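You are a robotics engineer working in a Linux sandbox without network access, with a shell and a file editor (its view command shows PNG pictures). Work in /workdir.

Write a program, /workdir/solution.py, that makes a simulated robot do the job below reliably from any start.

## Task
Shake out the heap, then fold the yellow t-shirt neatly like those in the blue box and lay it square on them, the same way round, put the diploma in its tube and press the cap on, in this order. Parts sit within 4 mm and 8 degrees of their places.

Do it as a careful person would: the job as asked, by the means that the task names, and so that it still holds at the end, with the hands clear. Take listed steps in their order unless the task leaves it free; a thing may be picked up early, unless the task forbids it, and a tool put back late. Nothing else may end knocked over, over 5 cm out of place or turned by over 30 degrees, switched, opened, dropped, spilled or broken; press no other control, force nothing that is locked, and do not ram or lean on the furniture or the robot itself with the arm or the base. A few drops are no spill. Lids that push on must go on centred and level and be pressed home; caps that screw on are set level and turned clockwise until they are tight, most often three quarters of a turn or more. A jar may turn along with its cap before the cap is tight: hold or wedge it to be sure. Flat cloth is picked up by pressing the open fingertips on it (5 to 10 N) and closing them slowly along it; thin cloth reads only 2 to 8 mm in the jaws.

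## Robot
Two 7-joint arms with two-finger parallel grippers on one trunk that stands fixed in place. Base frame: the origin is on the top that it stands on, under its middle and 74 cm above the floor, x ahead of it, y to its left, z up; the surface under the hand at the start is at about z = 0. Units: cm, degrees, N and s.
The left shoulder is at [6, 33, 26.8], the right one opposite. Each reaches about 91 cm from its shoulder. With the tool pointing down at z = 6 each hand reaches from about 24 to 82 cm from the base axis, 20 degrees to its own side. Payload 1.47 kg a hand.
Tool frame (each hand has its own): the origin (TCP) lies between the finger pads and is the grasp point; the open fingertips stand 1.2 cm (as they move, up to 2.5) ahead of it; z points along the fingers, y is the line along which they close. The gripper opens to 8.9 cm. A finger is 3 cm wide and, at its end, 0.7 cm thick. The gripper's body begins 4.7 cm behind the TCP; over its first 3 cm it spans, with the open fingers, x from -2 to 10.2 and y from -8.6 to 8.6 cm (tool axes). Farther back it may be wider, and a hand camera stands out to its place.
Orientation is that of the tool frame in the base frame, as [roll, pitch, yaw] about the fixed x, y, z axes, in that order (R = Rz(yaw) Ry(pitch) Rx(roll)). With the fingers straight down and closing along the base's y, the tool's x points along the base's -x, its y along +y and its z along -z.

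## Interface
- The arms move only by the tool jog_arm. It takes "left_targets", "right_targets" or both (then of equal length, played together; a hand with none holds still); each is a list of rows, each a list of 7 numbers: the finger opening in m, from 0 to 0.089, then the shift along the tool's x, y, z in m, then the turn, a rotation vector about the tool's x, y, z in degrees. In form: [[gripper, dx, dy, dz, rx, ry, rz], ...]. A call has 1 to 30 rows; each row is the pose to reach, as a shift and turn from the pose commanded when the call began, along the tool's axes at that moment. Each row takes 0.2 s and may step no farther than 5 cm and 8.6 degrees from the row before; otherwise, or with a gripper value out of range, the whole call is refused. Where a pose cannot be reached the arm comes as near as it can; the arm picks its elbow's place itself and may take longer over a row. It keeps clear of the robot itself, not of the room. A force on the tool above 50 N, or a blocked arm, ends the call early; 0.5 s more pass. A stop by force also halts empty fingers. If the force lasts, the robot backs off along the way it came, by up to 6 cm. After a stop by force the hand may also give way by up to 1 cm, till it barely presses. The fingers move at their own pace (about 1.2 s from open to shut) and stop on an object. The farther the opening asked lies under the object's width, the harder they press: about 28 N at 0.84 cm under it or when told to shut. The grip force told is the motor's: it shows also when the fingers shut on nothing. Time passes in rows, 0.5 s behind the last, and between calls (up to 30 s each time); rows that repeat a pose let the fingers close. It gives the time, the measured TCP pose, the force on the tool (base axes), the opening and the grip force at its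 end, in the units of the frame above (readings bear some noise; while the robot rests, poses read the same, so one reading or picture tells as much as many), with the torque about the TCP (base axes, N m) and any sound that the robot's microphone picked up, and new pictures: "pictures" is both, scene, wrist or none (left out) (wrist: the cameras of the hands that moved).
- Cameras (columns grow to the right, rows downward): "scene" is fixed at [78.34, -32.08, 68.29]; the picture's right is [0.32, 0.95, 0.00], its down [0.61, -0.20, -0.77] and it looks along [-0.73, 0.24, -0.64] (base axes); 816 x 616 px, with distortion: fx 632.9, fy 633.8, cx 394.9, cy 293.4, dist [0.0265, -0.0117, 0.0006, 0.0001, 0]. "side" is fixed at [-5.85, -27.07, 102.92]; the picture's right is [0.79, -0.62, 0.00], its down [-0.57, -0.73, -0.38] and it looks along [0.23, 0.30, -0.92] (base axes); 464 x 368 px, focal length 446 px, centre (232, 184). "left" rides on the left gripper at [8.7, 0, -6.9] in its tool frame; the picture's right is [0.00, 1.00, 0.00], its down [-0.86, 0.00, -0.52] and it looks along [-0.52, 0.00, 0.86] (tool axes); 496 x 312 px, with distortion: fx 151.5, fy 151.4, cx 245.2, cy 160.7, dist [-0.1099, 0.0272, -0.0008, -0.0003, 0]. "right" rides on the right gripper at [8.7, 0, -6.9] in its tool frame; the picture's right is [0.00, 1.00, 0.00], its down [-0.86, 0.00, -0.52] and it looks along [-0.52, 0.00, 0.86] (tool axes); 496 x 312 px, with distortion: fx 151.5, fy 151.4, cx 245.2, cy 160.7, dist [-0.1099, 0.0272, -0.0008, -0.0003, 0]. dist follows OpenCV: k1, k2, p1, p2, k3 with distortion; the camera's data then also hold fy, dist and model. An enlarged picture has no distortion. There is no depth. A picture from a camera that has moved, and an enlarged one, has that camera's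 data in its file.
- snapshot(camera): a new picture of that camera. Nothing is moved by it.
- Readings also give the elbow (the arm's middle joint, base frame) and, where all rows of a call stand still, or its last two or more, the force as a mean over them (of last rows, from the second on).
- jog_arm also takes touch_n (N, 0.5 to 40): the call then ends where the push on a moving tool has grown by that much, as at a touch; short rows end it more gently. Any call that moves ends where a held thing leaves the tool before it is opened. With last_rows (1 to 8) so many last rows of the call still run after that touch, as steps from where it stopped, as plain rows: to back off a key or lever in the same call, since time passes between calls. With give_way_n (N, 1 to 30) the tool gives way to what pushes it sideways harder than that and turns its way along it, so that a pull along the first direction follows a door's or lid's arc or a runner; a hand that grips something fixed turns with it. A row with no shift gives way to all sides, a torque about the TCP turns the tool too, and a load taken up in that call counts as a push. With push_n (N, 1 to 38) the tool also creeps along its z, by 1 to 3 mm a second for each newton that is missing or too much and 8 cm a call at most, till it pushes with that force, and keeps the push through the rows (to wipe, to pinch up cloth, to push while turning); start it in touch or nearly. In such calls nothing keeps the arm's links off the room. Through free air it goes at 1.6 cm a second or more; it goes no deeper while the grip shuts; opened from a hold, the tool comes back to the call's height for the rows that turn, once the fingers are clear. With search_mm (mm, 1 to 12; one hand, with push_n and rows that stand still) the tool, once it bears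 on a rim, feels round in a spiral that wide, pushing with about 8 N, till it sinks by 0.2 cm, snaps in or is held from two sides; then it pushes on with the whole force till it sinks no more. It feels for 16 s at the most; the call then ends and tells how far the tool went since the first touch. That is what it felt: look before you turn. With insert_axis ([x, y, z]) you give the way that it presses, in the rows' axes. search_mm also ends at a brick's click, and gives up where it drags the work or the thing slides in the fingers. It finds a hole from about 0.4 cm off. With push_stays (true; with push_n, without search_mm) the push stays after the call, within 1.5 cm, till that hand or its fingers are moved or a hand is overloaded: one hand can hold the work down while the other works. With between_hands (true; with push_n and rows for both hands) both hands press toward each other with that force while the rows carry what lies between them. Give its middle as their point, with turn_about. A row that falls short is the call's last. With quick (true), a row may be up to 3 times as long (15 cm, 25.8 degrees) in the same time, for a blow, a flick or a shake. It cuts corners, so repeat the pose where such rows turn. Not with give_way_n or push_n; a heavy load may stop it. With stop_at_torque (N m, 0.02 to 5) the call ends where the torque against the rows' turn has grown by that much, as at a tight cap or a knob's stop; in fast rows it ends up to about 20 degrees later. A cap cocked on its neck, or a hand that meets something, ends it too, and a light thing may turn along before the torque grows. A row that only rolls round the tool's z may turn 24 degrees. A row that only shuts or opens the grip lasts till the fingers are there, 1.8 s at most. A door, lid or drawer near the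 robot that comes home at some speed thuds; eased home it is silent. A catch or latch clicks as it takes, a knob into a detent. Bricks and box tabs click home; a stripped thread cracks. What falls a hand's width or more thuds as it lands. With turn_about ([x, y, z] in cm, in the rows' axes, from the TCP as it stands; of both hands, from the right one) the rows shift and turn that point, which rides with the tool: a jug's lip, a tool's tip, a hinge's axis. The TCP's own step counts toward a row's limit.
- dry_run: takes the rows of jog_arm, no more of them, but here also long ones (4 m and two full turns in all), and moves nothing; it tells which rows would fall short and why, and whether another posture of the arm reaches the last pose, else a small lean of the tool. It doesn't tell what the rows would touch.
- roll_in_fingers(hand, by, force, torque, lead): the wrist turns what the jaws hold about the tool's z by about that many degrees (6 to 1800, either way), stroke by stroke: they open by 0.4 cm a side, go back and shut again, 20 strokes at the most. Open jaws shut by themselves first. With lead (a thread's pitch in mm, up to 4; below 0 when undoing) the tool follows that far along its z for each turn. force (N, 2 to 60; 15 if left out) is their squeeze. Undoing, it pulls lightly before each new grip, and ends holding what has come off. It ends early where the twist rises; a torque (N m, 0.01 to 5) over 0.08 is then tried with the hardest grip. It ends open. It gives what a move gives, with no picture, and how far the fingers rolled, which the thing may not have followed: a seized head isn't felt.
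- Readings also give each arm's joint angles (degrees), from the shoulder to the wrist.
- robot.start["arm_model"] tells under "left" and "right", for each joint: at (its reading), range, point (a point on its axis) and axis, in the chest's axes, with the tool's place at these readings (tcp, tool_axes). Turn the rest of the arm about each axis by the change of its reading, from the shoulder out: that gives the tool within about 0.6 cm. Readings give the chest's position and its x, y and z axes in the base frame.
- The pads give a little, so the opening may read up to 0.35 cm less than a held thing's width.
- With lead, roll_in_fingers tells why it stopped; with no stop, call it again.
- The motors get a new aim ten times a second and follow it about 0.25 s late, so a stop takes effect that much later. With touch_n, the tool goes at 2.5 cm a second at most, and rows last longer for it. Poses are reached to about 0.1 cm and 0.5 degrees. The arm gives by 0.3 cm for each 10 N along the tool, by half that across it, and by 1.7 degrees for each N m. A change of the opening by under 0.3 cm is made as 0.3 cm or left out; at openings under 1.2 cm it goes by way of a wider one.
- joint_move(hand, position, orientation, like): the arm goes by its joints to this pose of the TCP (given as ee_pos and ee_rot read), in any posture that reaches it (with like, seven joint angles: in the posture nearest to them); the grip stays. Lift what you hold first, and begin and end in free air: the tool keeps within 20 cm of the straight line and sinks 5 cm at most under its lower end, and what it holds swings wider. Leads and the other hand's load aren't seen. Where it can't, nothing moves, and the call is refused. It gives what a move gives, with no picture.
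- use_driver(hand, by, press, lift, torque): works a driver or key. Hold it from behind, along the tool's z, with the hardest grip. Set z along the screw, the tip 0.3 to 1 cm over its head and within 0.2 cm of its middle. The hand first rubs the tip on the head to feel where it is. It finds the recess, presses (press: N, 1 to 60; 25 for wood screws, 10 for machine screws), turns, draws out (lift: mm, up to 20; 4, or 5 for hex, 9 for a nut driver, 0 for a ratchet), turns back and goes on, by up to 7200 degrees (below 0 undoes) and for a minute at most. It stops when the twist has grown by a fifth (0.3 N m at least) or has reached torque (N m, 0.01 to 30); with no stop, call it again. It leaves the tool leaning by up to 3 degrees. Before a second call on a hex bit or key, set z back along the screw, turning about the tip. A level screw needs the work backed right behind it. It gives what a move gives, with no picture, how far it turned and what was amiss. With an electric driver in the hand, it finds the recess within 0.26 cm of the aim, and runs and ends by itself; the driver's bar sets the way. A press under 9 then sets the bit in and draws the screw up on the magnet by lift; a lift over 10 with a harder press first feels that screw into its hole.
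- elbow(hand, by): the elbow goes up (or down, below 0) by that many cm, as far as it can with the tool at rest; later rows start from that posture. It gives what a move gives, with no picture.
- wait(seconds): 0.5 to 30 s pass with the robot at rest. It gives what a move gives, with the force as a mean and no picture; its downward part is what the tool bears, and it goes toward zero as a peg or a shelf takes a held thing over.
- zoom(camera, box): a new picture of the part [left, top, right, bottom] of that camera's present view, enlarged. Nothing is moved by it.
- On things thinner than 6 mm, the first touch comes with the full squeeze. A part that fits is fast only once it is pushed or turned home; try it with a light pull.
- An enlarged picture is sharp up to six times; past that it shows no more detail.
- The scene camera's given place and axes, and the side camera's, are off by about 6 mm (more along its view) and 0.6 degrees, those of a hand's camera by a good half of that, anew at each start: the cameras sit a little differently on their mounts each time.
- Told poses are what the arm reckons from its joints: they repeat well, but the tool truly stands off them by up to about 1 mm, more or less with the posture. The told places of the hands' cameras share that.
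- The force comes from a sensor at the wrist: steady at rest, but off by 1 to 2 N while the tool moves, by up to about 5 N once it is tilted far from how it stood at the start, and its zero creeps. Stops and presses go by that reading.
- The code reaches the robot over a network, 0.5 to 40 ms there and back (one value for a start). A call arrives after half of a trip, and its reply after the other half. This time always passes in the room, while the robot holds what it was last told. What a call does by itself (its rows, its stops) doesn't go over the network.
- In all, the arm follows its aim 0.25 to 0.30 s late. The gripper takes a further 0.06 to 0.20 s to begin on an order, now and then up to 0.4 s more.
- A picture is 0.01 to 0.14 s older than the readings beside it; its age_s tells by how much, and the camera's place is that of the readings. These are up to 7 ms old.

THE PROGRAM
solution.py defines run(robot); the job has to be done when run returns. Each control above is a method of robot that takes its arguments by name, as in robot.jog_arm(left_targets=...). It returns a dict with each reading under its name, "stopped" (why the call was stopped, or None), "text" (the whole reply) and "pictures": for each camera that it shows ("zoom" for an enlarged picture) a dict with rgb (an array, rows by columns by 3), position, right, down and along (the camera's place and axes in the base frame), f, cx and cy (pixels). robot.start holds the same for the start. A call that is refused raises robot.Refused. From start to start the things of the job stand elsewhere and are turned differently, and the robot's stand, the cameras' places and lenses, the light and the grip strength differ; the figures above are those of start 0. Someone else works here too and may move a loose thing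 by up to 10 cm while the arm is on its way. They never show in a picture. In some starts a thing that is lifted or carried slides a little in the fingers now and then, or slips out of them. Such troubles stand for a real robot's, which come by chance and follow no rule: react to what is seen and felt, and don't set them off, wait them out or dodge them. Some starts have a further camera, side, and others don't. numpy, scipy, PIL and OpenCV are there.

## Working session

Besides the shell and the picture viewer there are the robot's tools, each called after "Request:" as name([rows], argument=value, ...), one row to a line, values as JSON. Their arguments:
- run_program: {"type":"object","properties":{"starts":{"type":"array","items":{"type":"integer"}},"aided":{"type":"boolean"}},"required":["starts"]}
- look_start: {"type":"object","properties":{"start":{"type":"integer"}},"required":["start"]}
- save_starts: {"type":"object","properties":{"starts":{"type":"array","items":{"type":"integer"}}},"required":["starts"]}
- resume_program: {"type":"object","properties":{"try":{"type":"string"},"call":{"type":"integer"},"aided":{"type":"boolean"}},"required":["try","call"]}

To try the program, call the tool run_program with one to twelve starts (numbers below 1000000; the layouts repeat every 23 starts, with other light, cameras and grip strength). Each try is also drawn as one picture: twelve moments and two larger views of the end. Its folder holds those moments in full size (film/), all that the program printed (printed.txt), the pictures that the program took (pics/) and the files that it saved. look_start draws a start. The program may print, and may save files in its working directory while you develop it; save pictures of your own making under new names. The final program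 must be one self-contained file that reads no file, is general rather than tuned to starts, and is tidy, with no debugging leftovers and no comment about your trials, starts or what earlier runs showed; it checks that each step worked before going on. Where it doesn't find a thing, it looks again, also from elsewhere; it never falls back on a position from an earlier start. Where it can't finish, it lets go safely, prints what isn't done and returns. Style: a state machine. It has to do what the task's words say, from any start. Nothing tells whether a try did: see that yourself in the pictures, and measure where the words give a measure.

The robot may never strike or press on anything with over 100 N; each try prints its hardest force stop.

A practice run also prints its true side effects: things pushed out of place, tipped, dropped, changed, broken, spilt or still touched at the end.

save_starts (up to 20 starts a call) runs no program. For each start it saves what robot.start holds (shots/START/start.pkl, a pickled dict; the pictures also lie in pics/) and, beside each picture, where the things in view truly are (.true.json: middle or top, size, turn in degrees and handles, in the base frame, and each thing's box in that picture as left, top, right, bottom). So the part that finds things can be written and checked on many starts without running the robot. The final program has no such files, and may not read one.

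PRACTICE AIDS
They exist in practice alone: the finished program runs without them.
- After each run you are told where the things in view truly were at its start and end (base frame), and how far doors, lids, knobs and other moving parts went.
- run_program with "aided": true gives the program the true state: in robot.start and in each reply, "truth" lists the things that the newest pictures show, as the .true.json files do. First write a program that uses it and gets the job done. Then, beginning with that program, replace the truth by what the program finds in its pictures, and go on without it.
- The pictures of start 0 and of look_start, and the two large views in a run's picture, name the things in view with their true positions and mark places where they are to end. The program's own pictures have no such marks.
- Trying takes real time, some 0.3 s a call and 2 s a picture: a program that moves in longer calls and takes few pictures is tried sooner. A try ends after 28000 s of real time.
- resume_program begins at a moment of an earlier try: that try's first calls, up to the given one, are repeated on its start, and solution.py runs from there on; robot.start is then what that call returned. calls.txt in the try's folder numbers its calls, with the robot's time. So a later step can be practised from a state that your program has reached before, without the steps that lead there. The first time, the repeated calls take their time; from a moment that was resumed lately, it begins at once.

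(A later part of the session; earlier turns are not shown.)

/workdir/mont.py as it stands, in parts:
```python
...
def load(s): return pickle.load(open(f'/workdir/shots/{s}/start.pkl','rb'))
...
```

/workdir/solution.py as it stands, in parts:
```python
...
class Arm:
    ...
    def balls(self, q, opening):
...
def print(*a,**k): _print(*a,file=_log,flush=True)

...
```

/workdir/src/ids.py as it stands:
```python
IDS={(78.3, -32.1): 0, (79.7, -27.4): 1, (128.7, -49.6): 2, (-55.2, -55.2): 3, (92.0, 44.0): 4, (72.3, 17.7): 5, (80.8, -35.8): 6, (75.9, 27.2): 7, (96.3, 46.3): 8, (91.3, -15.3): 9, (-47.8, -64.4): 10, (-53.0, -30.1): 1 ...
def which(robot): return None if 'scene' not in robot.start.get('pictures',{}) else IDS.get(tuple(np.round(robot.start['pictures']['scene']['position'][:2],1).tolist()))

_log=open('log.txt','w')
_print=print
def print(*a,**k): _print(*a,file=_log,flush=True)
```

View /workdir/v/a.png

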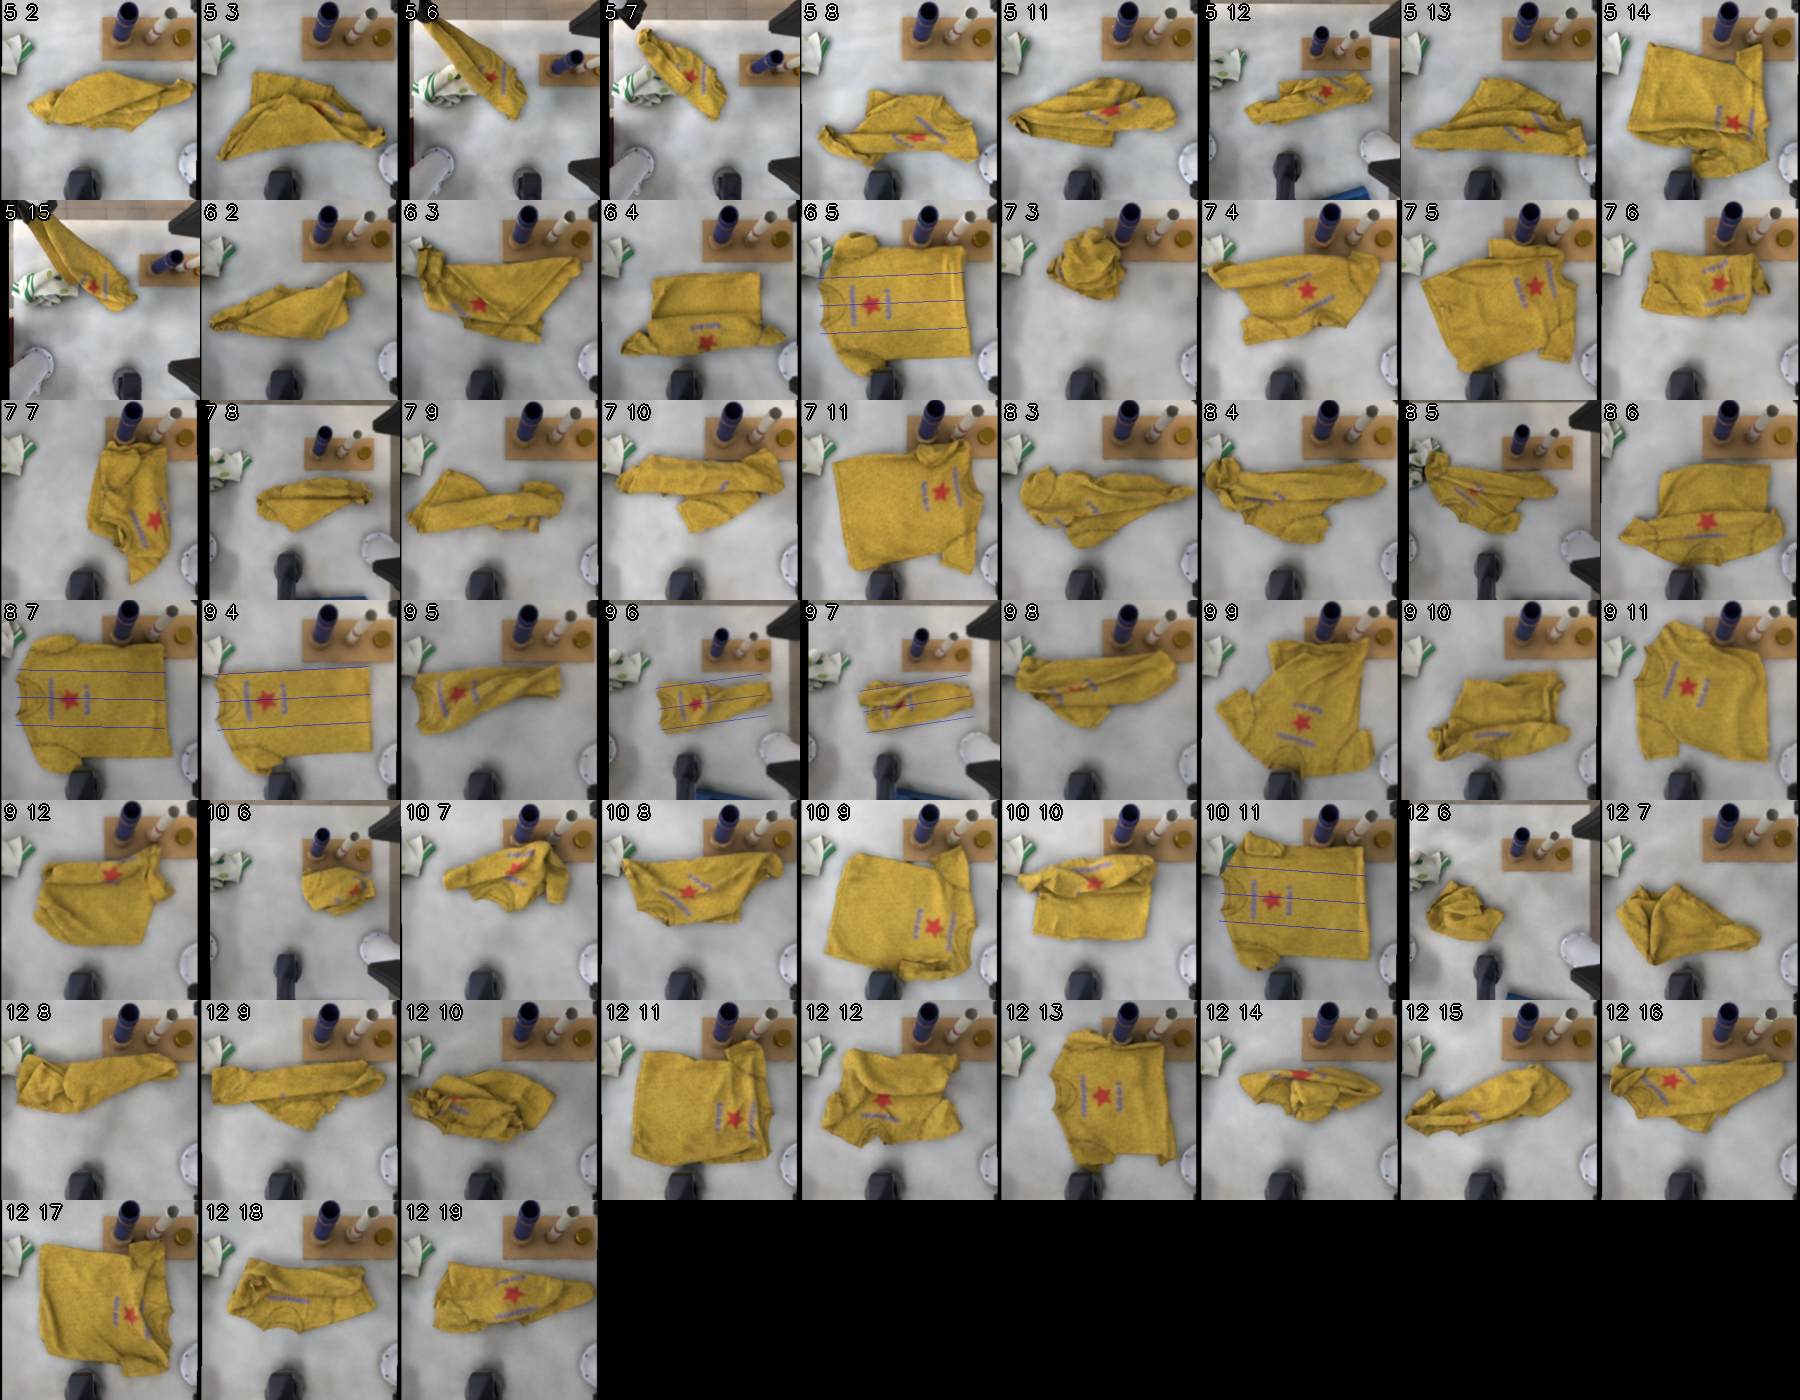

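```bash
cd /workdir && python - <<'EOF'
import runpy,os,pickle,numpy as np,glob,re,json
from mont import *
os.chdir('/tmp');G=runpy.run_path('/workdir/solution.py');os.chdir('/workdir')
st=pickle.load(open('shots/7/start.pkl','rb'));A={h:G['Arm'](st,h) for h in G['HANDS']}
R=G['RADII']
for q in ([-34,45,135,97,3,124,87],[-88,24,144,121,-16,96,21],[58,-34,-19,164,-14,56,-49]):
    b=A['left'].balls(np.radians([q]),3)[0];i=np.argsort(-(b[:,1]+R))[:3];print(q,[(int(j),b[j].round().tolist(),R[j]) for j in i],G['clearance'](b[None],np.zeros((0,4))).round(1))
for h,q in (('right',[23,-47,4,174,9,77,28]),('right',[26,-56,9,171,9,85,33]),('right',[20,-38,36,161,18,92,-126]),('right',[19,-33,32,167,20,82,-136]),('left',[-28,-5,54,173,8,-12,-26])):
    print(h,q,G['clearance'](A[h].balls(np.radians([q]),4),np.zeros((0,4))).round(1))
mx={}
for k in (0,1,2,3,4,6):
    s=''
    for l in open(f'runs/020_start{k}/log.txt'):
        if l.startswith('STATE'): s=l.split()[1]
        if ' Q ' in l:
            for h,q in zip(re.findall(r' ([lr]):\[',l),l.split(' Q ')[1].split()):
                q=eval(q);hh={'l':'left','r':'right'}[h];c=G['clearance'](A[hh].balls(np.radians([q]),3),np.zeros((0,4)))[0];b=A[hh].balls(np.radians([q]),3)[0]
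                m=mx.setdefault((s,h),[0,0,99,-99]);m[0]=max(m[0],q[3]);m[1]=max(m[1],abs(q[2]));m[2]=min(m[2],round(c[3],1));m[3]=max(m[3],round((b[4:,1]+R[4:])[b[4:,0]<30].max(),1))
for (s,h),m in mx.items():
    if s[:3] in('sha','spr','fol','sta','ass','sur') or s=='check_stack': print(s,h,'J4',m[0],'J3',m[1],'self',m[2],*(['ymax',m[3]] if h=='l' else []),end=' | ')
ims=[]
for k in (7,12):
    S=sorted(glob.glob(f'runs/020_start{k}/pics/*_scene.png'));print('\n',k,[s[-13:-10] for s in S][:16])
EOF
sed -n '/STATE draw_out/,/STATE assess/p' runs/020_start5/log.txt | grep -v truth | sed 's/ Q .*//; s/ r:.*//' | tail -5; grep -n -E " 106\.| 499\.| 115\." runs/020_start7/calls.txt | tr '\n' ' '; grep -E " 384\." runs/020_start12/calls.txt
```

```text
[-34, 45, 135, 97, 3, 124, 87] [(8, [20.0, 41.0, 42.0], np.float64(5.0)), (10, [23.0, 40.0, 50.0], np.float64(5.4)), (7, [15.0, 39.0, 38.0], np.float64(5.0))] [[16.5  2.1 22.8 18.1]]
[-88, 24, 144, 121, -16, 96, 21] [(9, [15.0, 45.0, 54.0], np.float64(5.2)), (8, [7.0, 43.0, 47.0], np.float64(5.0)), (10, [9.0, 41.0, 55.0], np.float64(5.4))] [[27.6  2.4 22.8 19.2]]
[58, -34, -19, 164, -14, 56, -49] [(9, [5.0, 50.0, 53.0], np.float64(5.2)), (10, [1.0, 44.0, 54.0], np.float64(5.4)), (8, [0.0, 44.0, 45.0], np.float64(5.0))] [[17.6  1.4 15.6 12.5]]
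right [23, -47, 4, 174, 9, 77, 28] [[18.5 61.2 13.2  3.7]]
right [26, -56, 9, 171, 9, 85, 33] [[18.6 59.8 17.1  3.7]]
right [20, -38, 36, 161, 18, 92, -126] [[12.8 49.2 14.5  2.7]]
right [19, -33, 32, 167, 20, 82, -136] [[14.5 52.5 11.   2.4]]
left [-28, -5, 54, 173, 8, -12, -26] [[21.3  7.4  6.8  2.5]]
survey l J4 121 J3 2 self 24.9 ymax 46.1 | survey r J4 149 J3 9 self 15.7 | assess r J4 172 J3 55 self 8.3 | shake_out l J4 168 J3 55 self 7.0 ymax 52.1 | shake_out r J4 174 J3 34 self 5.5 | assess l J4 122 J3 37 self 24.9 ymax 49.3 | spread l J4 175 J3 47 self 5.4 ymax 48.7 | spread r J4 174 J3 85 self 2.5 | fold_far_side l J4 166 J3 20 self 10.8 ymax 47.8 | fold_far_side r J4 174 J3 44 self 5.3 | fold_near_side l J4 175 J3 54 self 3.1 ymax 47.9 | fold_near_side r J4 175 J3 49 self 3.1 | stack r J4 172 J3 99 self 7.4 | stack l J4 130 J3 48 self 19.4 ymax 39.3 | check_stack l J4 122 J3 19 self 24.9 ymax 48.6 | check_stack r J4 151 J3 14 self 15.1 | 
 7 ['000', '025', '028', '055', '062', '077', '080', '101', '122', '146', '161', '176', '188', '191', '208', '217']

 12 ['000', '020', '023', '044', '060', '073', '095', '103', '119', '122', '135', '138', '151', '154', '173', '182']
[461.0|3779] pinch l:[37.9,9.2,0.6] [-57,0,0] F[0.2,-0.1,0.0] w3.96 <0 3.3>  
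[468.9|3867] pinch l:[38.0,9.0,0.3] [-57,0,0] F[-1.2,-0.5,7.9] w0.48   
[474.2|3923] draw_out l:[26.2,-26.9,53.3] [-57,-6,34] F[1.3,-1.1,-1.1] w0.40 MISS0.7
[479.3|3982] draw_out l:[18.8,18.7,2.5] [-57,3,-20] F[-0.1,0.2,0.4] w0.40
STATE assess
41:41 106.2 s jog_arm 42:42 106.2 s snapshot 47:47 115.2 s jog_arm 48:48 115.2 s snapshot 182:182 499.6 s jog_arm 183:183 499.6 s snapshot 151 384.0 s jog_arm
152 384.1 s snapshot
```

```bash
cd /workdir && ls && wc -l src/*.py && cat mk.sh
```

```text
carve.py
crop.py
dv.py
fake.py
fake2.py
fr.py
ft.sh
last.py
log.txt
meas.py
mk.sh
mont.py
nk.py
nk2.py
o.py
pics
res.py
runs
seq.py
shots
show.py
sm.py
solution.py
src
start0
sub.py
t.py
t2.py
t3.py
t4.py
t5.py
t6.py
t7.py
t8.py
t_hem.py
t_rec.py
tr.py
v
   204 src/a_motion.py
   375 src/b_hands.py
   141 src/c_see.py
   162 src/c_shirt.py
   582 src/d_job.py
    30 src/dev.py
    52 src/dev2.py
    18 src/e1.py
    24 src/e2.py
    46 src/e3.py
    15 src/e4.py
    37 src/e5.py
    16 src/e6.py
    37 src/e7.py
    23 src/e8.py
     6 src/ids.py
    29 src/kin0.py
    61 src/lib0.py
    17 src/lib1.py
     2 src/nocloth.py
   317 src/old_job1.py
   369 src/old_job2.py
   397 src/old_job3.py
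   408 src/old_job4.py
   506 src/old_job5.py
   526 src/old_job6.py
   118 src/old_shirt.py
    14 src/x2.py
    57 src/x_rig.py
  4589 total
cat src/a_motion.py src/b_hands.py $(ls src/c_*.py 2>/dev/null) src/ids.py src/dev.py $(for f in "$@"; do echo src/$f.py; done) > solution.py; date
```

```bash
cd /workdir && sed -n 1,420p src/d_job.py
```

```text
# ---------------------------------------------------------------- the job

# Places that belong to the robot: the camera's lookout between the arms and the left hand's rest.
LOOKOUT = np.array([24.0, -4.0, 51.0])
REST = np.array([44.0, 22.0, 28.0])
ASIDE = {"left": np.array([48.0, 36.0, 26.0]), "right": np.array([46.0, -38.0, 28.0])}
FEET = [((0, 0), 5.0), ((3.5, 0), 3.2), ((6, 33), 9.5), ((6, -33), 9.5)]
BOARD_TOP, PILE_TOP = 0.6, 4.6
# The shirt is pinched this far from its middle line to fold a side, and this far below its collar to halve it.
SIDE_FOLD, WAIST_FOLD = 7.8, 22.0
# The least opening that the jaws show with one layer of cloth pinched, with both of a hem, of the body, and with a side under it.
ONE_LAYER, HEM_LAYERS, BOTH_LAYERS, FOLDED_LAYERS = 0.1, 0.27, 0.34, 0.63


class Job:
    """The states of the job, each of which returns the next, and the skills that they share."""

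    def __init__(self, robot):
        self.robot = robot
        self.hands = Hands(robot)
        self.undone = ["shirt", "diploma", "cap"]
        self.visits = collections.Counter()
        self.found, self.close_ups = {}, []
        self.clutter = np.zeros((0, 4))
        self.white = self.board = self.site = self.pile = self.pile_size = None
        self.shirt = self.spine = self.sides = None
        self.hem_toward, self.let_go_at = 0.0, []
        self.unfolding = [self.shake_out] * 2
        self.folds = 0

    # ------------------------------------------------------------ looking

    def snapshot(self, camera):
        return self.robot.snapshot(camera=camera)["pictures"][camera]

    def enlarge(self, middle, reach):
        picture = self.snapshot("right")
        size = np.array(picture["rgb"].shape[1::-1])
        pixels = project(picture, np.array([middle + reach * heading(a) for a in range(0, 360, 20)]))
        half = size * min(1.0, (np.ptp(pixels, axis=0) / size).max()) / 2
        centre = np.clip((pixels.min(0) + pixels.max(0)) / 2, half, size - half)
        box = np.r_[centre - half, centre + half].astype(int).tolist()
        return self.robot.zoom(camera="right", box=box)["pictures"]["zoom"]

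    def look(self, camera, reach, sides, tilt=22, z=0.0):
        """An enlarged picture of what lies under the right hand's camera at a place."""
        def routes(side):
            R = lean(side + 180, tilt) @ upright(side)
            leg = {"right": Goal(camera - R @ CAMERA_IN_TOOL + FINGERTIP * R[:, 2], OPEN, (side,),
                                 tilt=-tilt * heading(side), give=0)}
            if norm(self.hands.tip("left") - REST) > 4:
                leg["left"] = Goal(REST, sides=(-90, -30, 30))
            return self.hands.routes_to(leg)

        self.hands.move(*self.hands.plan(route for side in sides for route in routes(side)))
        return self.enlarge(at(camera, z), reach)

    def see_shirt(self):
        """The shirt on the table in front of the robot, or None."""
        for shift, reach in [((0, 0), 27), ((0, 0), 36), ((10, -14), 36), ((6, 14), 36)]:
            camera = LOOKOUT + [*shift, 0]
            chart = Chart(self.look(camera, reach, (90, 60), 15), self.white, at(camera, 0.6), reach + 8)
            for mask in chart.cloth():
                if chart.grid[mask][:, 0].mean() > -5 and chart.seen[chart.morph(mask, cv2.MORPH_DILATE, 1)].all():
                    return Garment(chart, mask)
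        return None

    def see_pile(self, near, z):
        """The shirt on top in the blue box."""
        for shift in [(0, 0), (0, -8), (-6, 6), (-8, -6)]:
            camera = at(near[:2] + shift, 42)
            chart = Chart(self.look(camera, 23, (150, 180, 120), z=z), self.white, at(camera, z), 28, 6)
            for mask in chart.cloth():
                around, top = chart.morph(mask, cv2.MORPH_DILATE, 3) & ~mask, Garment(chart, mask)
                if chart.blue[around].mean() > 0.3 and chart.seen[around].all() and top.star is not None:
                    return top
        raise Trouble("the pile of shirts is not in sight")

    def find_round_things(self, near, things):
        for shift in [(-7, 0), (-9, 9), (-5, -9), (3, 0)]:
            picture = self.look(at(near[:2] + shift, 44), 22, (20, 60, -20))
            for thing in things:
                top = find_round(Chart(picture, self.white, at(near, thing.top), 22, 8), thing)
                if top is not None:
                    self.found[thing] = top
                    things = [t for t in things if t is not thing]
            self.mind_things()
            if not things:
                return
        raise Trouble(f"the {things[0].name} is not in sight")

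    def locate(self, thing):
        """The centre of a thing's top, from close views with the camera on opposite sides."""
        for _ in range(3):
            above, now = at(self.found[thing], max(thing.top + 5, 10)), self.hands.pose("right")[3]
            sides = sorted(range(-150, 180, 45), key=lambda side: abs(wrap(side - now)))
            way = self.hands.plan([*route, {"right": Goal(above + rise * UP, OPEN, (side + 180,), give=0)}]
                                  for rise in (0, 8) for side in sides
                                  for route in self.hands.routes_to({"right": Goal(above + rise * UP, OPEN, (side,), give=0)}, 2))
            self.close_ups = []
            for legs in (way[:-1], way[-1:]):
                self.hands.move(*legs)
                self.close_ups.append(Chart(self.enlarge(self.found[thing], 4.5), self.white, self.found[thing], 5, 24))
            tops = [find_round(chart, thing) for chart in self.close_ups]
            print("   located", thing.name, *[t if t is None else np.round(t, 2).tolist() for t in tops])  # DEV
            if all(top is not None for top in tops) and norm(tops[0] - tops[1]) < 2:
                self.found[thing] = np.mean(tops, axis=0)
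                return self.found[thing]
            self.find_round_things(self.found[thing], [thing])
        raise Trouble(f"the {thing.name} cannot be made out")

    def mind_things(self, *ignored):
        """Tells the planner what stands on the table."""
        balls = [(*top[:2], z, thing.width / 2 + (0.9 if z < 4 else 0.4))
                 for thing, top in self.found.items() if thing not in ignored for z in np.arange(top[2] - 1.3, 0, -2.5)]
        if self.pile:
            balls += [(*self.pile(across, up, -1), 4.0) for across in (-9, 0, 9) for up in (-11, -4, 4, 11)]
        self.hands.things = np.r_[self.clutter, np.reshape(balls, (-1, 4))]

    def choose_site(self, low_things):
        """Where the shirt can lie flat, collar to the left, with room for the hands' cameras beside its waist."""
        tall = [(*p, r) for p, r in FEET] + [(*top[:2], thing.width / 2 + 1.2) for thing, top in self.found.items()]
        spots = np.array(tall + [(*p[:2], r) for p, r in low_things])
        middles = np.array([(x, y, 0.0) for x in np.arange(16, 34, 0.7) for y in range(-10, 11)])
        sites = []
        for angle in (90, 93, 96):
            across, up = Frame(np.zeros(3), angle).local(spots * [1, 1, 0] - middles[:, None])
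            across = np.abs(across)
            body = np.maximum(across - HALF_WIDTH + 0.6, np.maximum(-up, up + 0.4 + 0.2 * across) - LENGTH / 2 + 1.2)
            sleeves = np.hypot(across - 16.5, up - 10) - 4
            cameras = np.hypot(across - 16, up + 3) - 3.5 + 99 * (np.arange(len(spots)) >= len(tall))
            crowd = np.exp((spots[:, 2] - np.min([body, sleeves, cameras], axis=0)) / 0.8).sum(1)
            sites.append((crowd.min(), Frame(middles[crowd.argmin()], angle)))
        return min(sites, key=lambda site: site[0])[1]

    def hanging_front(self):
        """The side (1: away from the robot) on which a shirt hung up by its sleeves has the front of its lower half."""
        chart = hanging_chart(self.snapshot("scene"), *map(self.hands.tip, HANDS))
        return np.sign(chart.camera[2]) * (1 if shows_front(chart) else -1)

    # ------------------------------------------------------------ handling cloth

    def on_board(self, point):
        return cv2.pointPolygonTest(self.board, point[:2].tolist(), False) >= 0

    def off_board(self, grip):
        """A grip's spot, drawn inward until the fingers clear the board."""
        corners = np.array([(a, b * (grip.opening / 2 + 1)) for a in (-1.8, 0, 1.8) for b in (-1, 1)])
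        for depth in np.arange(0, 4, 0.25):
            spot = grip.spot - depth * self.site.across
            if not any(map(self.on_board, Frame(spot, grip.outward + grip.askew)(*corners.T))):
                return spot
        return grip.spot

    def check_hold(self):
        if any(self.hands.width(h) < ONE_LAYER for h in HANDS):
            raise Trouble("the cloth is not in the fingers")

    def dangles(self):
        """Whether the shirt hangs from one hand alone."""
        return [self.hands.tip(h)[2] > 10 for h in self.hands.holding()] == [True]

    def pinch(self, choices, legs_after, thickness, deeper=np.zeros(3)):
        """Pinches the cloth at the first choice ({hand: Grip}) that the arms can go on from; gives that way on."""
        def routes(grips):
            above, down = {}, {}
            for hand, grip in grips.items():
                spot, closing = self.off_board(grip), grip.outward + grip.askew
                above[hand] = Goal(spot + 10 * UP, grip.opening, (closing + 90, closing - 90), play=grip.play, tilt=grip.tilt)
                down[hand] = Goal(spot + 0.6 * UP, play=grip.play, tilt=grip.tilt, level=1.5)
            shut = {hand: replace(goal, opening=0, steady=True) for hand, goal in down.items()}
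            return ([*route, down, shut, *legs_after(grips)] for route in self.hands.routes_to(above, 4))

        way = self.hands.plan(route for grips in choices for route in routes(grips))
        count = len(way) - len(legs_after(choices[0]))
        self.hands.move(*way[:count - 1])
        poses = {h: self.hands.pose(h) for h in way[count - 1]}
        for again in (True, True, False):
            self.hands.play({h: [pose * np.r_[[1] * 6, share] for share in (1, 1, 1, 1, 0.8, 0.6, 0.4, 0, 0, 0)]
                             for h, pose in poses.items()}, push_n=8)
            poses = {h: pose for h, pose in poses.items() if again and self.hands.width(h) < thickness}
            self.hands.play({h: [pose * np.r_[[1] * 6, share] + np.r_[0.7 * UP, 0, 0, 0, 0] for share in (0, 0, 1, 1, 1)]
                             for h, pose in poses.items()})
            poses = {h: pose + np.r_[deeper, 0, 0, 0, 0] for h, pose in poses.items()}
        self.hands.trail.clear()
        self.check_hold()
        return way[count:]

    def hold_up(self, pairs, height, longest, *pinching, later=()):
        """Lifts the shirt by one of some pairs of grips and draws it taut across the table.

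        Gives half the span, and the direction on the table that has come to point away from the robot."""
        site = self.site

        def lift(grips):
            left, right = (grips[h].spot for h in HANDS)
            middle, spin = (left + right) / 2, wrap(site.angle - azimuth(left - right))
            half = np.clip(norm(left - right) / 2 - 1, 10, 15)
            return [{h: Goal(at(grip.spot + 0.25 * (site(6, -2) - middle), 16), 0, play=40) for h, grip in grips.items()},
                    pair(0.3 * middle + 0.7 * site(6, -3, height), site.angle - spin / 2, half, spin=spin / 2, play=40),
                    pair(site(6, -3, height), site.angle, half, spin=spin / 2, play=40), *later]

        choices = [{h: replace(grip, askew=off) for h, grip in zip(HANDS, grips)} for grips in pairs for off in (0, 90)]
        way = self.pinch(choices, lift, *pinching)
        away = heading(azimuth(self.hands.tip("left") - self.hands.tip("right")) - 90)
        self.hands.move(*way[:3])
        self.hands.go({h: Goal(site(6, s * longest / 2 - 3, height), play=20, tilt=self.hands.pose(h)[4:6], give=12)
                       for h, s in zip(HANDS, (1, -1))}, pace=1, touch_n=2.0)
        self.check_hold()
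        return norm(self.hands.tip("left") - self.hands.tip("right")) / 2, away

    def shake(self, strokes):
        slack = {h: self.hands.pose(h) - np.r_[s * self.site.up, 0, 0, 0, 0] for h, s in zip(HANDS, (1, -1))}
        self.hands.play({h: [pose + np.r_[lift * UP, 0, 0, 0, 0] for lift in (7, 7, 0, 0) * strokes]
                         for h, pose in slack.items()}, quick=True)

    @staticmethod
    def slide_off(leg, outward, stroke, opening=2.5):
        """The legs that wipe the opened fingers off the cloth's edges after a last leg."""
        return [{h: replace(goal, tip=goal.tip + far * heading(outward[h]) + rise * UP, opening=opening, spin=0, drift=1)
                 for h, goal in leg.items()} for far, rise in ((stroke, 0.3), (stroke + 0.5, 4))]

    def lay(self, way, pace):
        """Follows a way that ends with the two legs of slide_off."""
        self.hands.move(*way[:-2], pace=pace)
        self.spy()  # DEV
        self.hands.grip(HANDS, way[-1]["right"].pose[6])
        self.hands.follow(way[-2:], 1.5)

    # ------------------------------------------------------------ handling the round things

    def hover(self, *places, **options):
        """Takes the right hand's fingertips through places without turning them; tells whether a touch ended it."""
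        return self.hands.move(*({"right": Waypoint(np.r_[place, self.hands.pose("right")[3:]], 0)} for place in places), **options)

    def check_grip(self, thing):
        if abs(self.hands.width("right") - thing.width + 0.1) > 0.45:
            raise Trouble(f"the {thing.name} is not in the fingers")

    def take(self, thing, spot, carried_to):
        """Grips a thing with the fingertips at a spot, lifts it straight up and carries it level to a place."""
        self.mind_things(thing)
        above = {"right": Goal(spot + 4 * UP, thing.width + 1.8, play=90, give=0)}
        legs = [{"right": Goal(place, opening, steady=True)} for place, opening in
                [(spot, None), (at(spot, carried_to[2]), thing.width - thing.squeeze), (carried_to, None)]]
        way = self.hands.plan([*route, *legs] for route in self.hands.routes_to(above, 4))
        self.hands.move(*way[:-3])
        if self.hands.move(way[-3], touch_n=4) and self.hands.tip("right")[2] > spot[2] + 0.5:
            raise Trouble(f"the fingers met something above the {thing.name}")
        self.hands.grip(["right"], thing.width - thing.squeeze, after=2)
        self.hands.trail.clear()
        self.check_grip(thing)
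        self.hands.move(*way[-2:], pace=2.5)
        self.check_grip(thing)

    def press(self, force, **options):
        """Pushes the right hand along its fingers; tells whether a snap was heard."""
        self.hands.play({"right": [self.hands.pose("right")] * 10}, push_n=force, **options)
        return "snap" in str(self.hands.last.get("heard"))

    def cap_height(self):
        """How far above the tube's mouth the right hand's fingertips first touch something."""
        mouth = self.found[TUBE]
        self.mind_things(TUBE)
        self.hands.move(*self.hands.plan(self.hands.routes_to({"right": Goal(mouth + 4 * UP, 1.5, give=0)})))
        self.hover(mouth - 0.5 * UP, pace=0.3, touch_n=4)
        self.mind_things()
        return self.hands.tip("right")[2] - mouth[2]

    # ------------------------------------------------------------ states

    def survey(self):
        """Finds what stands on the table and chooses where to fold."""
        self.hands.limber_up(REST)
        picture = self.look(LOOKOUT + (self.visits["survey"] - 1) * np.array([3, -4, 0]), 32, (90,), 15)
        self.white = table_colour(picture)
        chart = Chart(picture, self.white, at(LOOKOUT, BOARD_TOP), 42, 4)
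        boards = chart.blobs(chart.morph(chart.brown & chart.near(LOOKOUT, 33), cv2.MORPH_OPEN, 1.6), 40)
        if not boards:
            raise Trouble("the board is not in sight")
        rim = chart.outline(boards[0])
        self.board = cv2.convexHull(rim[:, :2].astype(np.float32))
        towel = chart.morph(chart.morph(chart.green, cv2.MORPH_OPEN, 0.8), cv2.MORPH_CLOSE, 12)
        towel = chart.grid[::6, ::6][towel[::6, ::6]]
        self.clutter = np.array([(*p[:2], -1, 4.0) for p in towel[::4]]).reshape(-1, 4)
        self.find_round_things(chart.grid[boards[0]].mean(0), [TUBE, DIPLOMA, CAP])
        self.site = self.choose_site([(p, 0.5) for p in towel] + [(p, -4) for p in rim[::8]])
        print("   site", *np.round([*self.site.origin[:2], self.site.angle], 1))  # DEV
        return self.assess

    def assess(self):
        """Looks at the shirt and picks the step that it is ready for."""
        shirt = self.shirt = self.see_shirt()
        if shirt is None:
            return self.check_stack if self.visits["stack"] else self.survey
        self.hands.settle(REST)
        self.spine, length = shirt.spine(self.site.angle)
        self.show()  # DEV
        if self.spine:
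            sides = self.sides = np.array([shirt.sides(self.spine, -drop) for drop in (7, 14, 21, 28, length - 5)])
            flat, folded = (sides[2:] > HALF_WIDTH - 2.5).all(0), (np.abs(sides - SIDE_FOLD - 1.2) < 3.2).all(0)
            if folded.all() and sides.max() < SIDE_FOLD + 1.9 + 0.6 * (self.folds - 2):
                return self.measure_pile
            if (flat | folded).all():
                return self.fold_far_side if flat[0] or sides.max(0).argmax() == 0 else self.fold_near_side
        ends = [shirt.end(self.hem_toward + off) for off in range(0, 360, 15)]
        misfit, self.hem_toward = min((misfit + 0.7 * (abs(wrap(end.angle - self.hem_toward)) > 30), end.angle) for end, _, misfit in ends)
        print("   hem", round(self.hem_toward), round(misfit, 2), round(shirt.chart.area(shirt.mask)))  # DEV
        if shirt.openness > 0.83:
            return self.shake_out
        if shirt.openness > 0.35 and misfit < 1.7 and len(self.let_go_at) == 2:
            return self.spread
        self.unfolding = self.unfolding or [self.draw_out] * 2 + [self.shake_out] * 3
        return self.unfolding.pop(0)

    def shake_out(self):
        """Lifts a heap by two far ends, or an open shirt by its chest, shakes it and lays its lower half print up."""
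        site, shirt = self.site, self.shirt
        if shirt.openness > 0.83:
            half, away = self.hold_up(shirt.chest_grips(self.hem_toward + 180), 38, 32, BOTH_LAYERS)
            front = np.sign(away @ heading(self.hem_toward)) * (-1 if shirt.star is None else 1)
        else:
            pairs = [sorted(grips, key=lambda grip: -grip.spot @ site.up) for grips in shirt.far_grips(self.let_go_at)[:4]]
            half, _ = self.hold_up(pairs, 38 if self.visits["shake_out"] == 1 else V("high"), 52, ONE_LAYER)
            front = self.hanging_front()
        print("   front", front, round(2 * half))  # DEV
        way = self.hands.plan([pair(site(0.5 + front * across, -2, z), site.angle, half * taut, play=40, drift=2) for across, z, taut in
                               [(5.5, 38, 0.98), (7, 32, 0.96), (4.8, 25.5, 0.95), (-0.5, 20, 0.92), (-8.5, 9, 0.82)]]
                              for half in (half, 0.85 * half))
        self.hands.move(way[0], pace=2.5)
        self.shake(2)
        self.spy()  # DEV
        self.hands.move(*way[1:], pace=3)
        self.hands.grip(HANDS, 4.0)
        self.hem_toward, self.let_go_at = site.angle - 90 * front, [self.hands.tip(h) for h in HANDS]
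        return self.assess

    def draw_out(self):
        """Lets a tangled shirt hang from one hand, which untwists it, and lays it out down to its farthest corner."""
        def legs(hands):
            hand, = hands
            line = Frame(self.site(1, -3), self.site.angle + (6 if hand == "left" else 186))
            return [{hand: Goal(line(0, up, z), 0, play=60, tilt=tilt * line.up, drift=3), other(hand): Goal(ASIDE[other(hand)], 3, play=60)}
                    for up, z, tilt in [(-5, 42, 5), (-22, 53, 35), (-16, 45, 25), (0, 27, 0), (19, 7, -15), (24, 2, -20)]]

        if self.hands.holding():
            self.hands.put_back(down_to=25)
            first, *rest = legs(self.hands.holding())
            way = self.hands.plan([*route, *rest] for route in self.hands.routes_to(first))
            self.unfolding = [self.draw_out] * V("redraw") + [self.shake_out] * 3
        else:
            start = self.let_go_at[0] if len(self.let_go_at) == 1 else self.shirt.cells.mean(0)
            tips = sorted(self.shirt.tips(), key=lambda tip: tip[1] - norm(tip[0].spot - start))
            choices = [{HANDS[int(grip.spot[1] < 0)]: replace(grip, askew=off)} for grip, _ in tips[:3] for off in (0, 90)]
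            way = self.pinch(choices, lambda grips: [{h: Goal(at(grip.spot, 16), play=40) for h, grip in grips.items()}, *legs(grips)], ONE_LAYER)
        self.hands.move(*way[:-4], pace=3.5)
        self.hands.play({h: [self.hands.pose(h) - np.r_[drop * UP, 0, 0, 0, 0] for drop in (8, 8, 0, 0) * 2] for h in self.hands.holding()}, quick=True)
        self.spy()  # DEV
        self.check_hold()
        self.hands.move(*way[-4:], pace=3.5)
        self.let_go_at = [self.hands.tip(h) for h in self.hands.holding()]
        self.hands.grip(self.hands.holding(), 4.0)
        return self.assess

    def spread(self):
        """Lifts the shirt by the corners of its hem and lays it flat with the same side up."""
        site = self.site
        grips = sorted(self.shirt.end_grips(self.hem_toward), key=lambda grip: -grip.spot @ heading(site.angle - 30))
        spin = 90 * np.sign((grips[0].spot - grips[1].spot) @ heading(self.hem_toward - 90))

        def legs(half):
            path = [(0, 45, 0), (8, 46, 0), *V("path"), (-13, 7, 0), (-19, 1, 0)]
            lay = [pair(site(0, up, z), site.angle + spin * min(i + 1, 3) / 3, half, spin=spin / 3 * (i < 3),
                        play=40, tilt=-tilt * site.up, drift=3 if i < 2 else 1) for i, (up, z, tilt) in enumerate(path)]
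            return lay + self.slide_off(lay[-1], dict.fromkeys(HANDS, site.angle + 180), 1.0)

        half, _ = self.hold_up([grips], 44, 36, HEM_LAYERS, -1.2 * heading(self.hem_toward), later=legs(13.5))
        self.shake(1)
        self.lay(self.hands.plan(legs(half - slack) for slack in (0.4, 1.0)), 2.8)
        self.hem_toward, self.let_go_at, self.unfolding, self.folds = site.angle + 180, [], [], 0
        return self.assess

    def fold_far_side(self):
        return self.fold_side(1, np.median(self.sides[:, 1]))

    def fold_near_side(self):
        return self.fold_side(-1, np.median(self.sides[:, 0]))

    def fold_side(self, side, opposite):
        """Lifts the shirt along a fold line until that side hangs, and lays it back with the side tucked under.

        Once the opposite side is folded, this one is made the narrower the wider that came out."""
        spine, second = self.spine, opposite < HALF_WIDTH - 3
        line = side * (SIDE_FOLD + second * (0.4 - np.clip(opposite - SIDE_FOLD, 0, 1)))
        start, drag = V("second") if second else (15, 1.3)
        outward = spine.angle - side * 90
        ups = dict(zip(HANDS, (-4.7, 2.5 - self.shirt.reach(spine.turned(180), -line))))
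        grips = {h: Grip(spine(line, up), spine.angle - 90, play=8) for h, up in ups.items()}
        path = [(3, 7, 0), (start, 14.5, 0), (start, 12, 0), (8, 6.3, 10), (3, 3, 20), (-drag, 1.3, 20)]
        legs = [{h: Goal(spine(line - side * back, up + 0.015 * (up + LENGTH / 2), z), 0, play=15, give=30,
                         tilt=tilt * heading(outward), drift=0.7) for h, up in ups.items()} for back, z, tilt in path]
        legs += self.slide_off(legs[-1], dict.fromkeys(HANDS, outward), 1.5)
        way = self.pinch([grips], lambda _: legs, BOTH_LAYERS)
        self.hands.move(*way[:2], pace=2.2)
        self.check_hold()
        self.lay(way[2:], 1.8)
        self.folds += 1
        return self.assess

    def measure_pile(self):
        """Measures the top shirt in the box; its star lies nearer its fold than its collar."""
        top = self.see_pile(at(GATE, 0) - [28, 0, 0], PILE_TOP)
        self.pile, self.pile_size = top.box(azimuth(top.cells.mean(0) - top.star))
        self.mind_things()
        print("   pile", *np.round([*self.pile.origin[:2], self.pile.angle, *self.pile_size, *self.pile.local(top.star)], 1))  # DEV
        return self.stack

    def stack(self):
```

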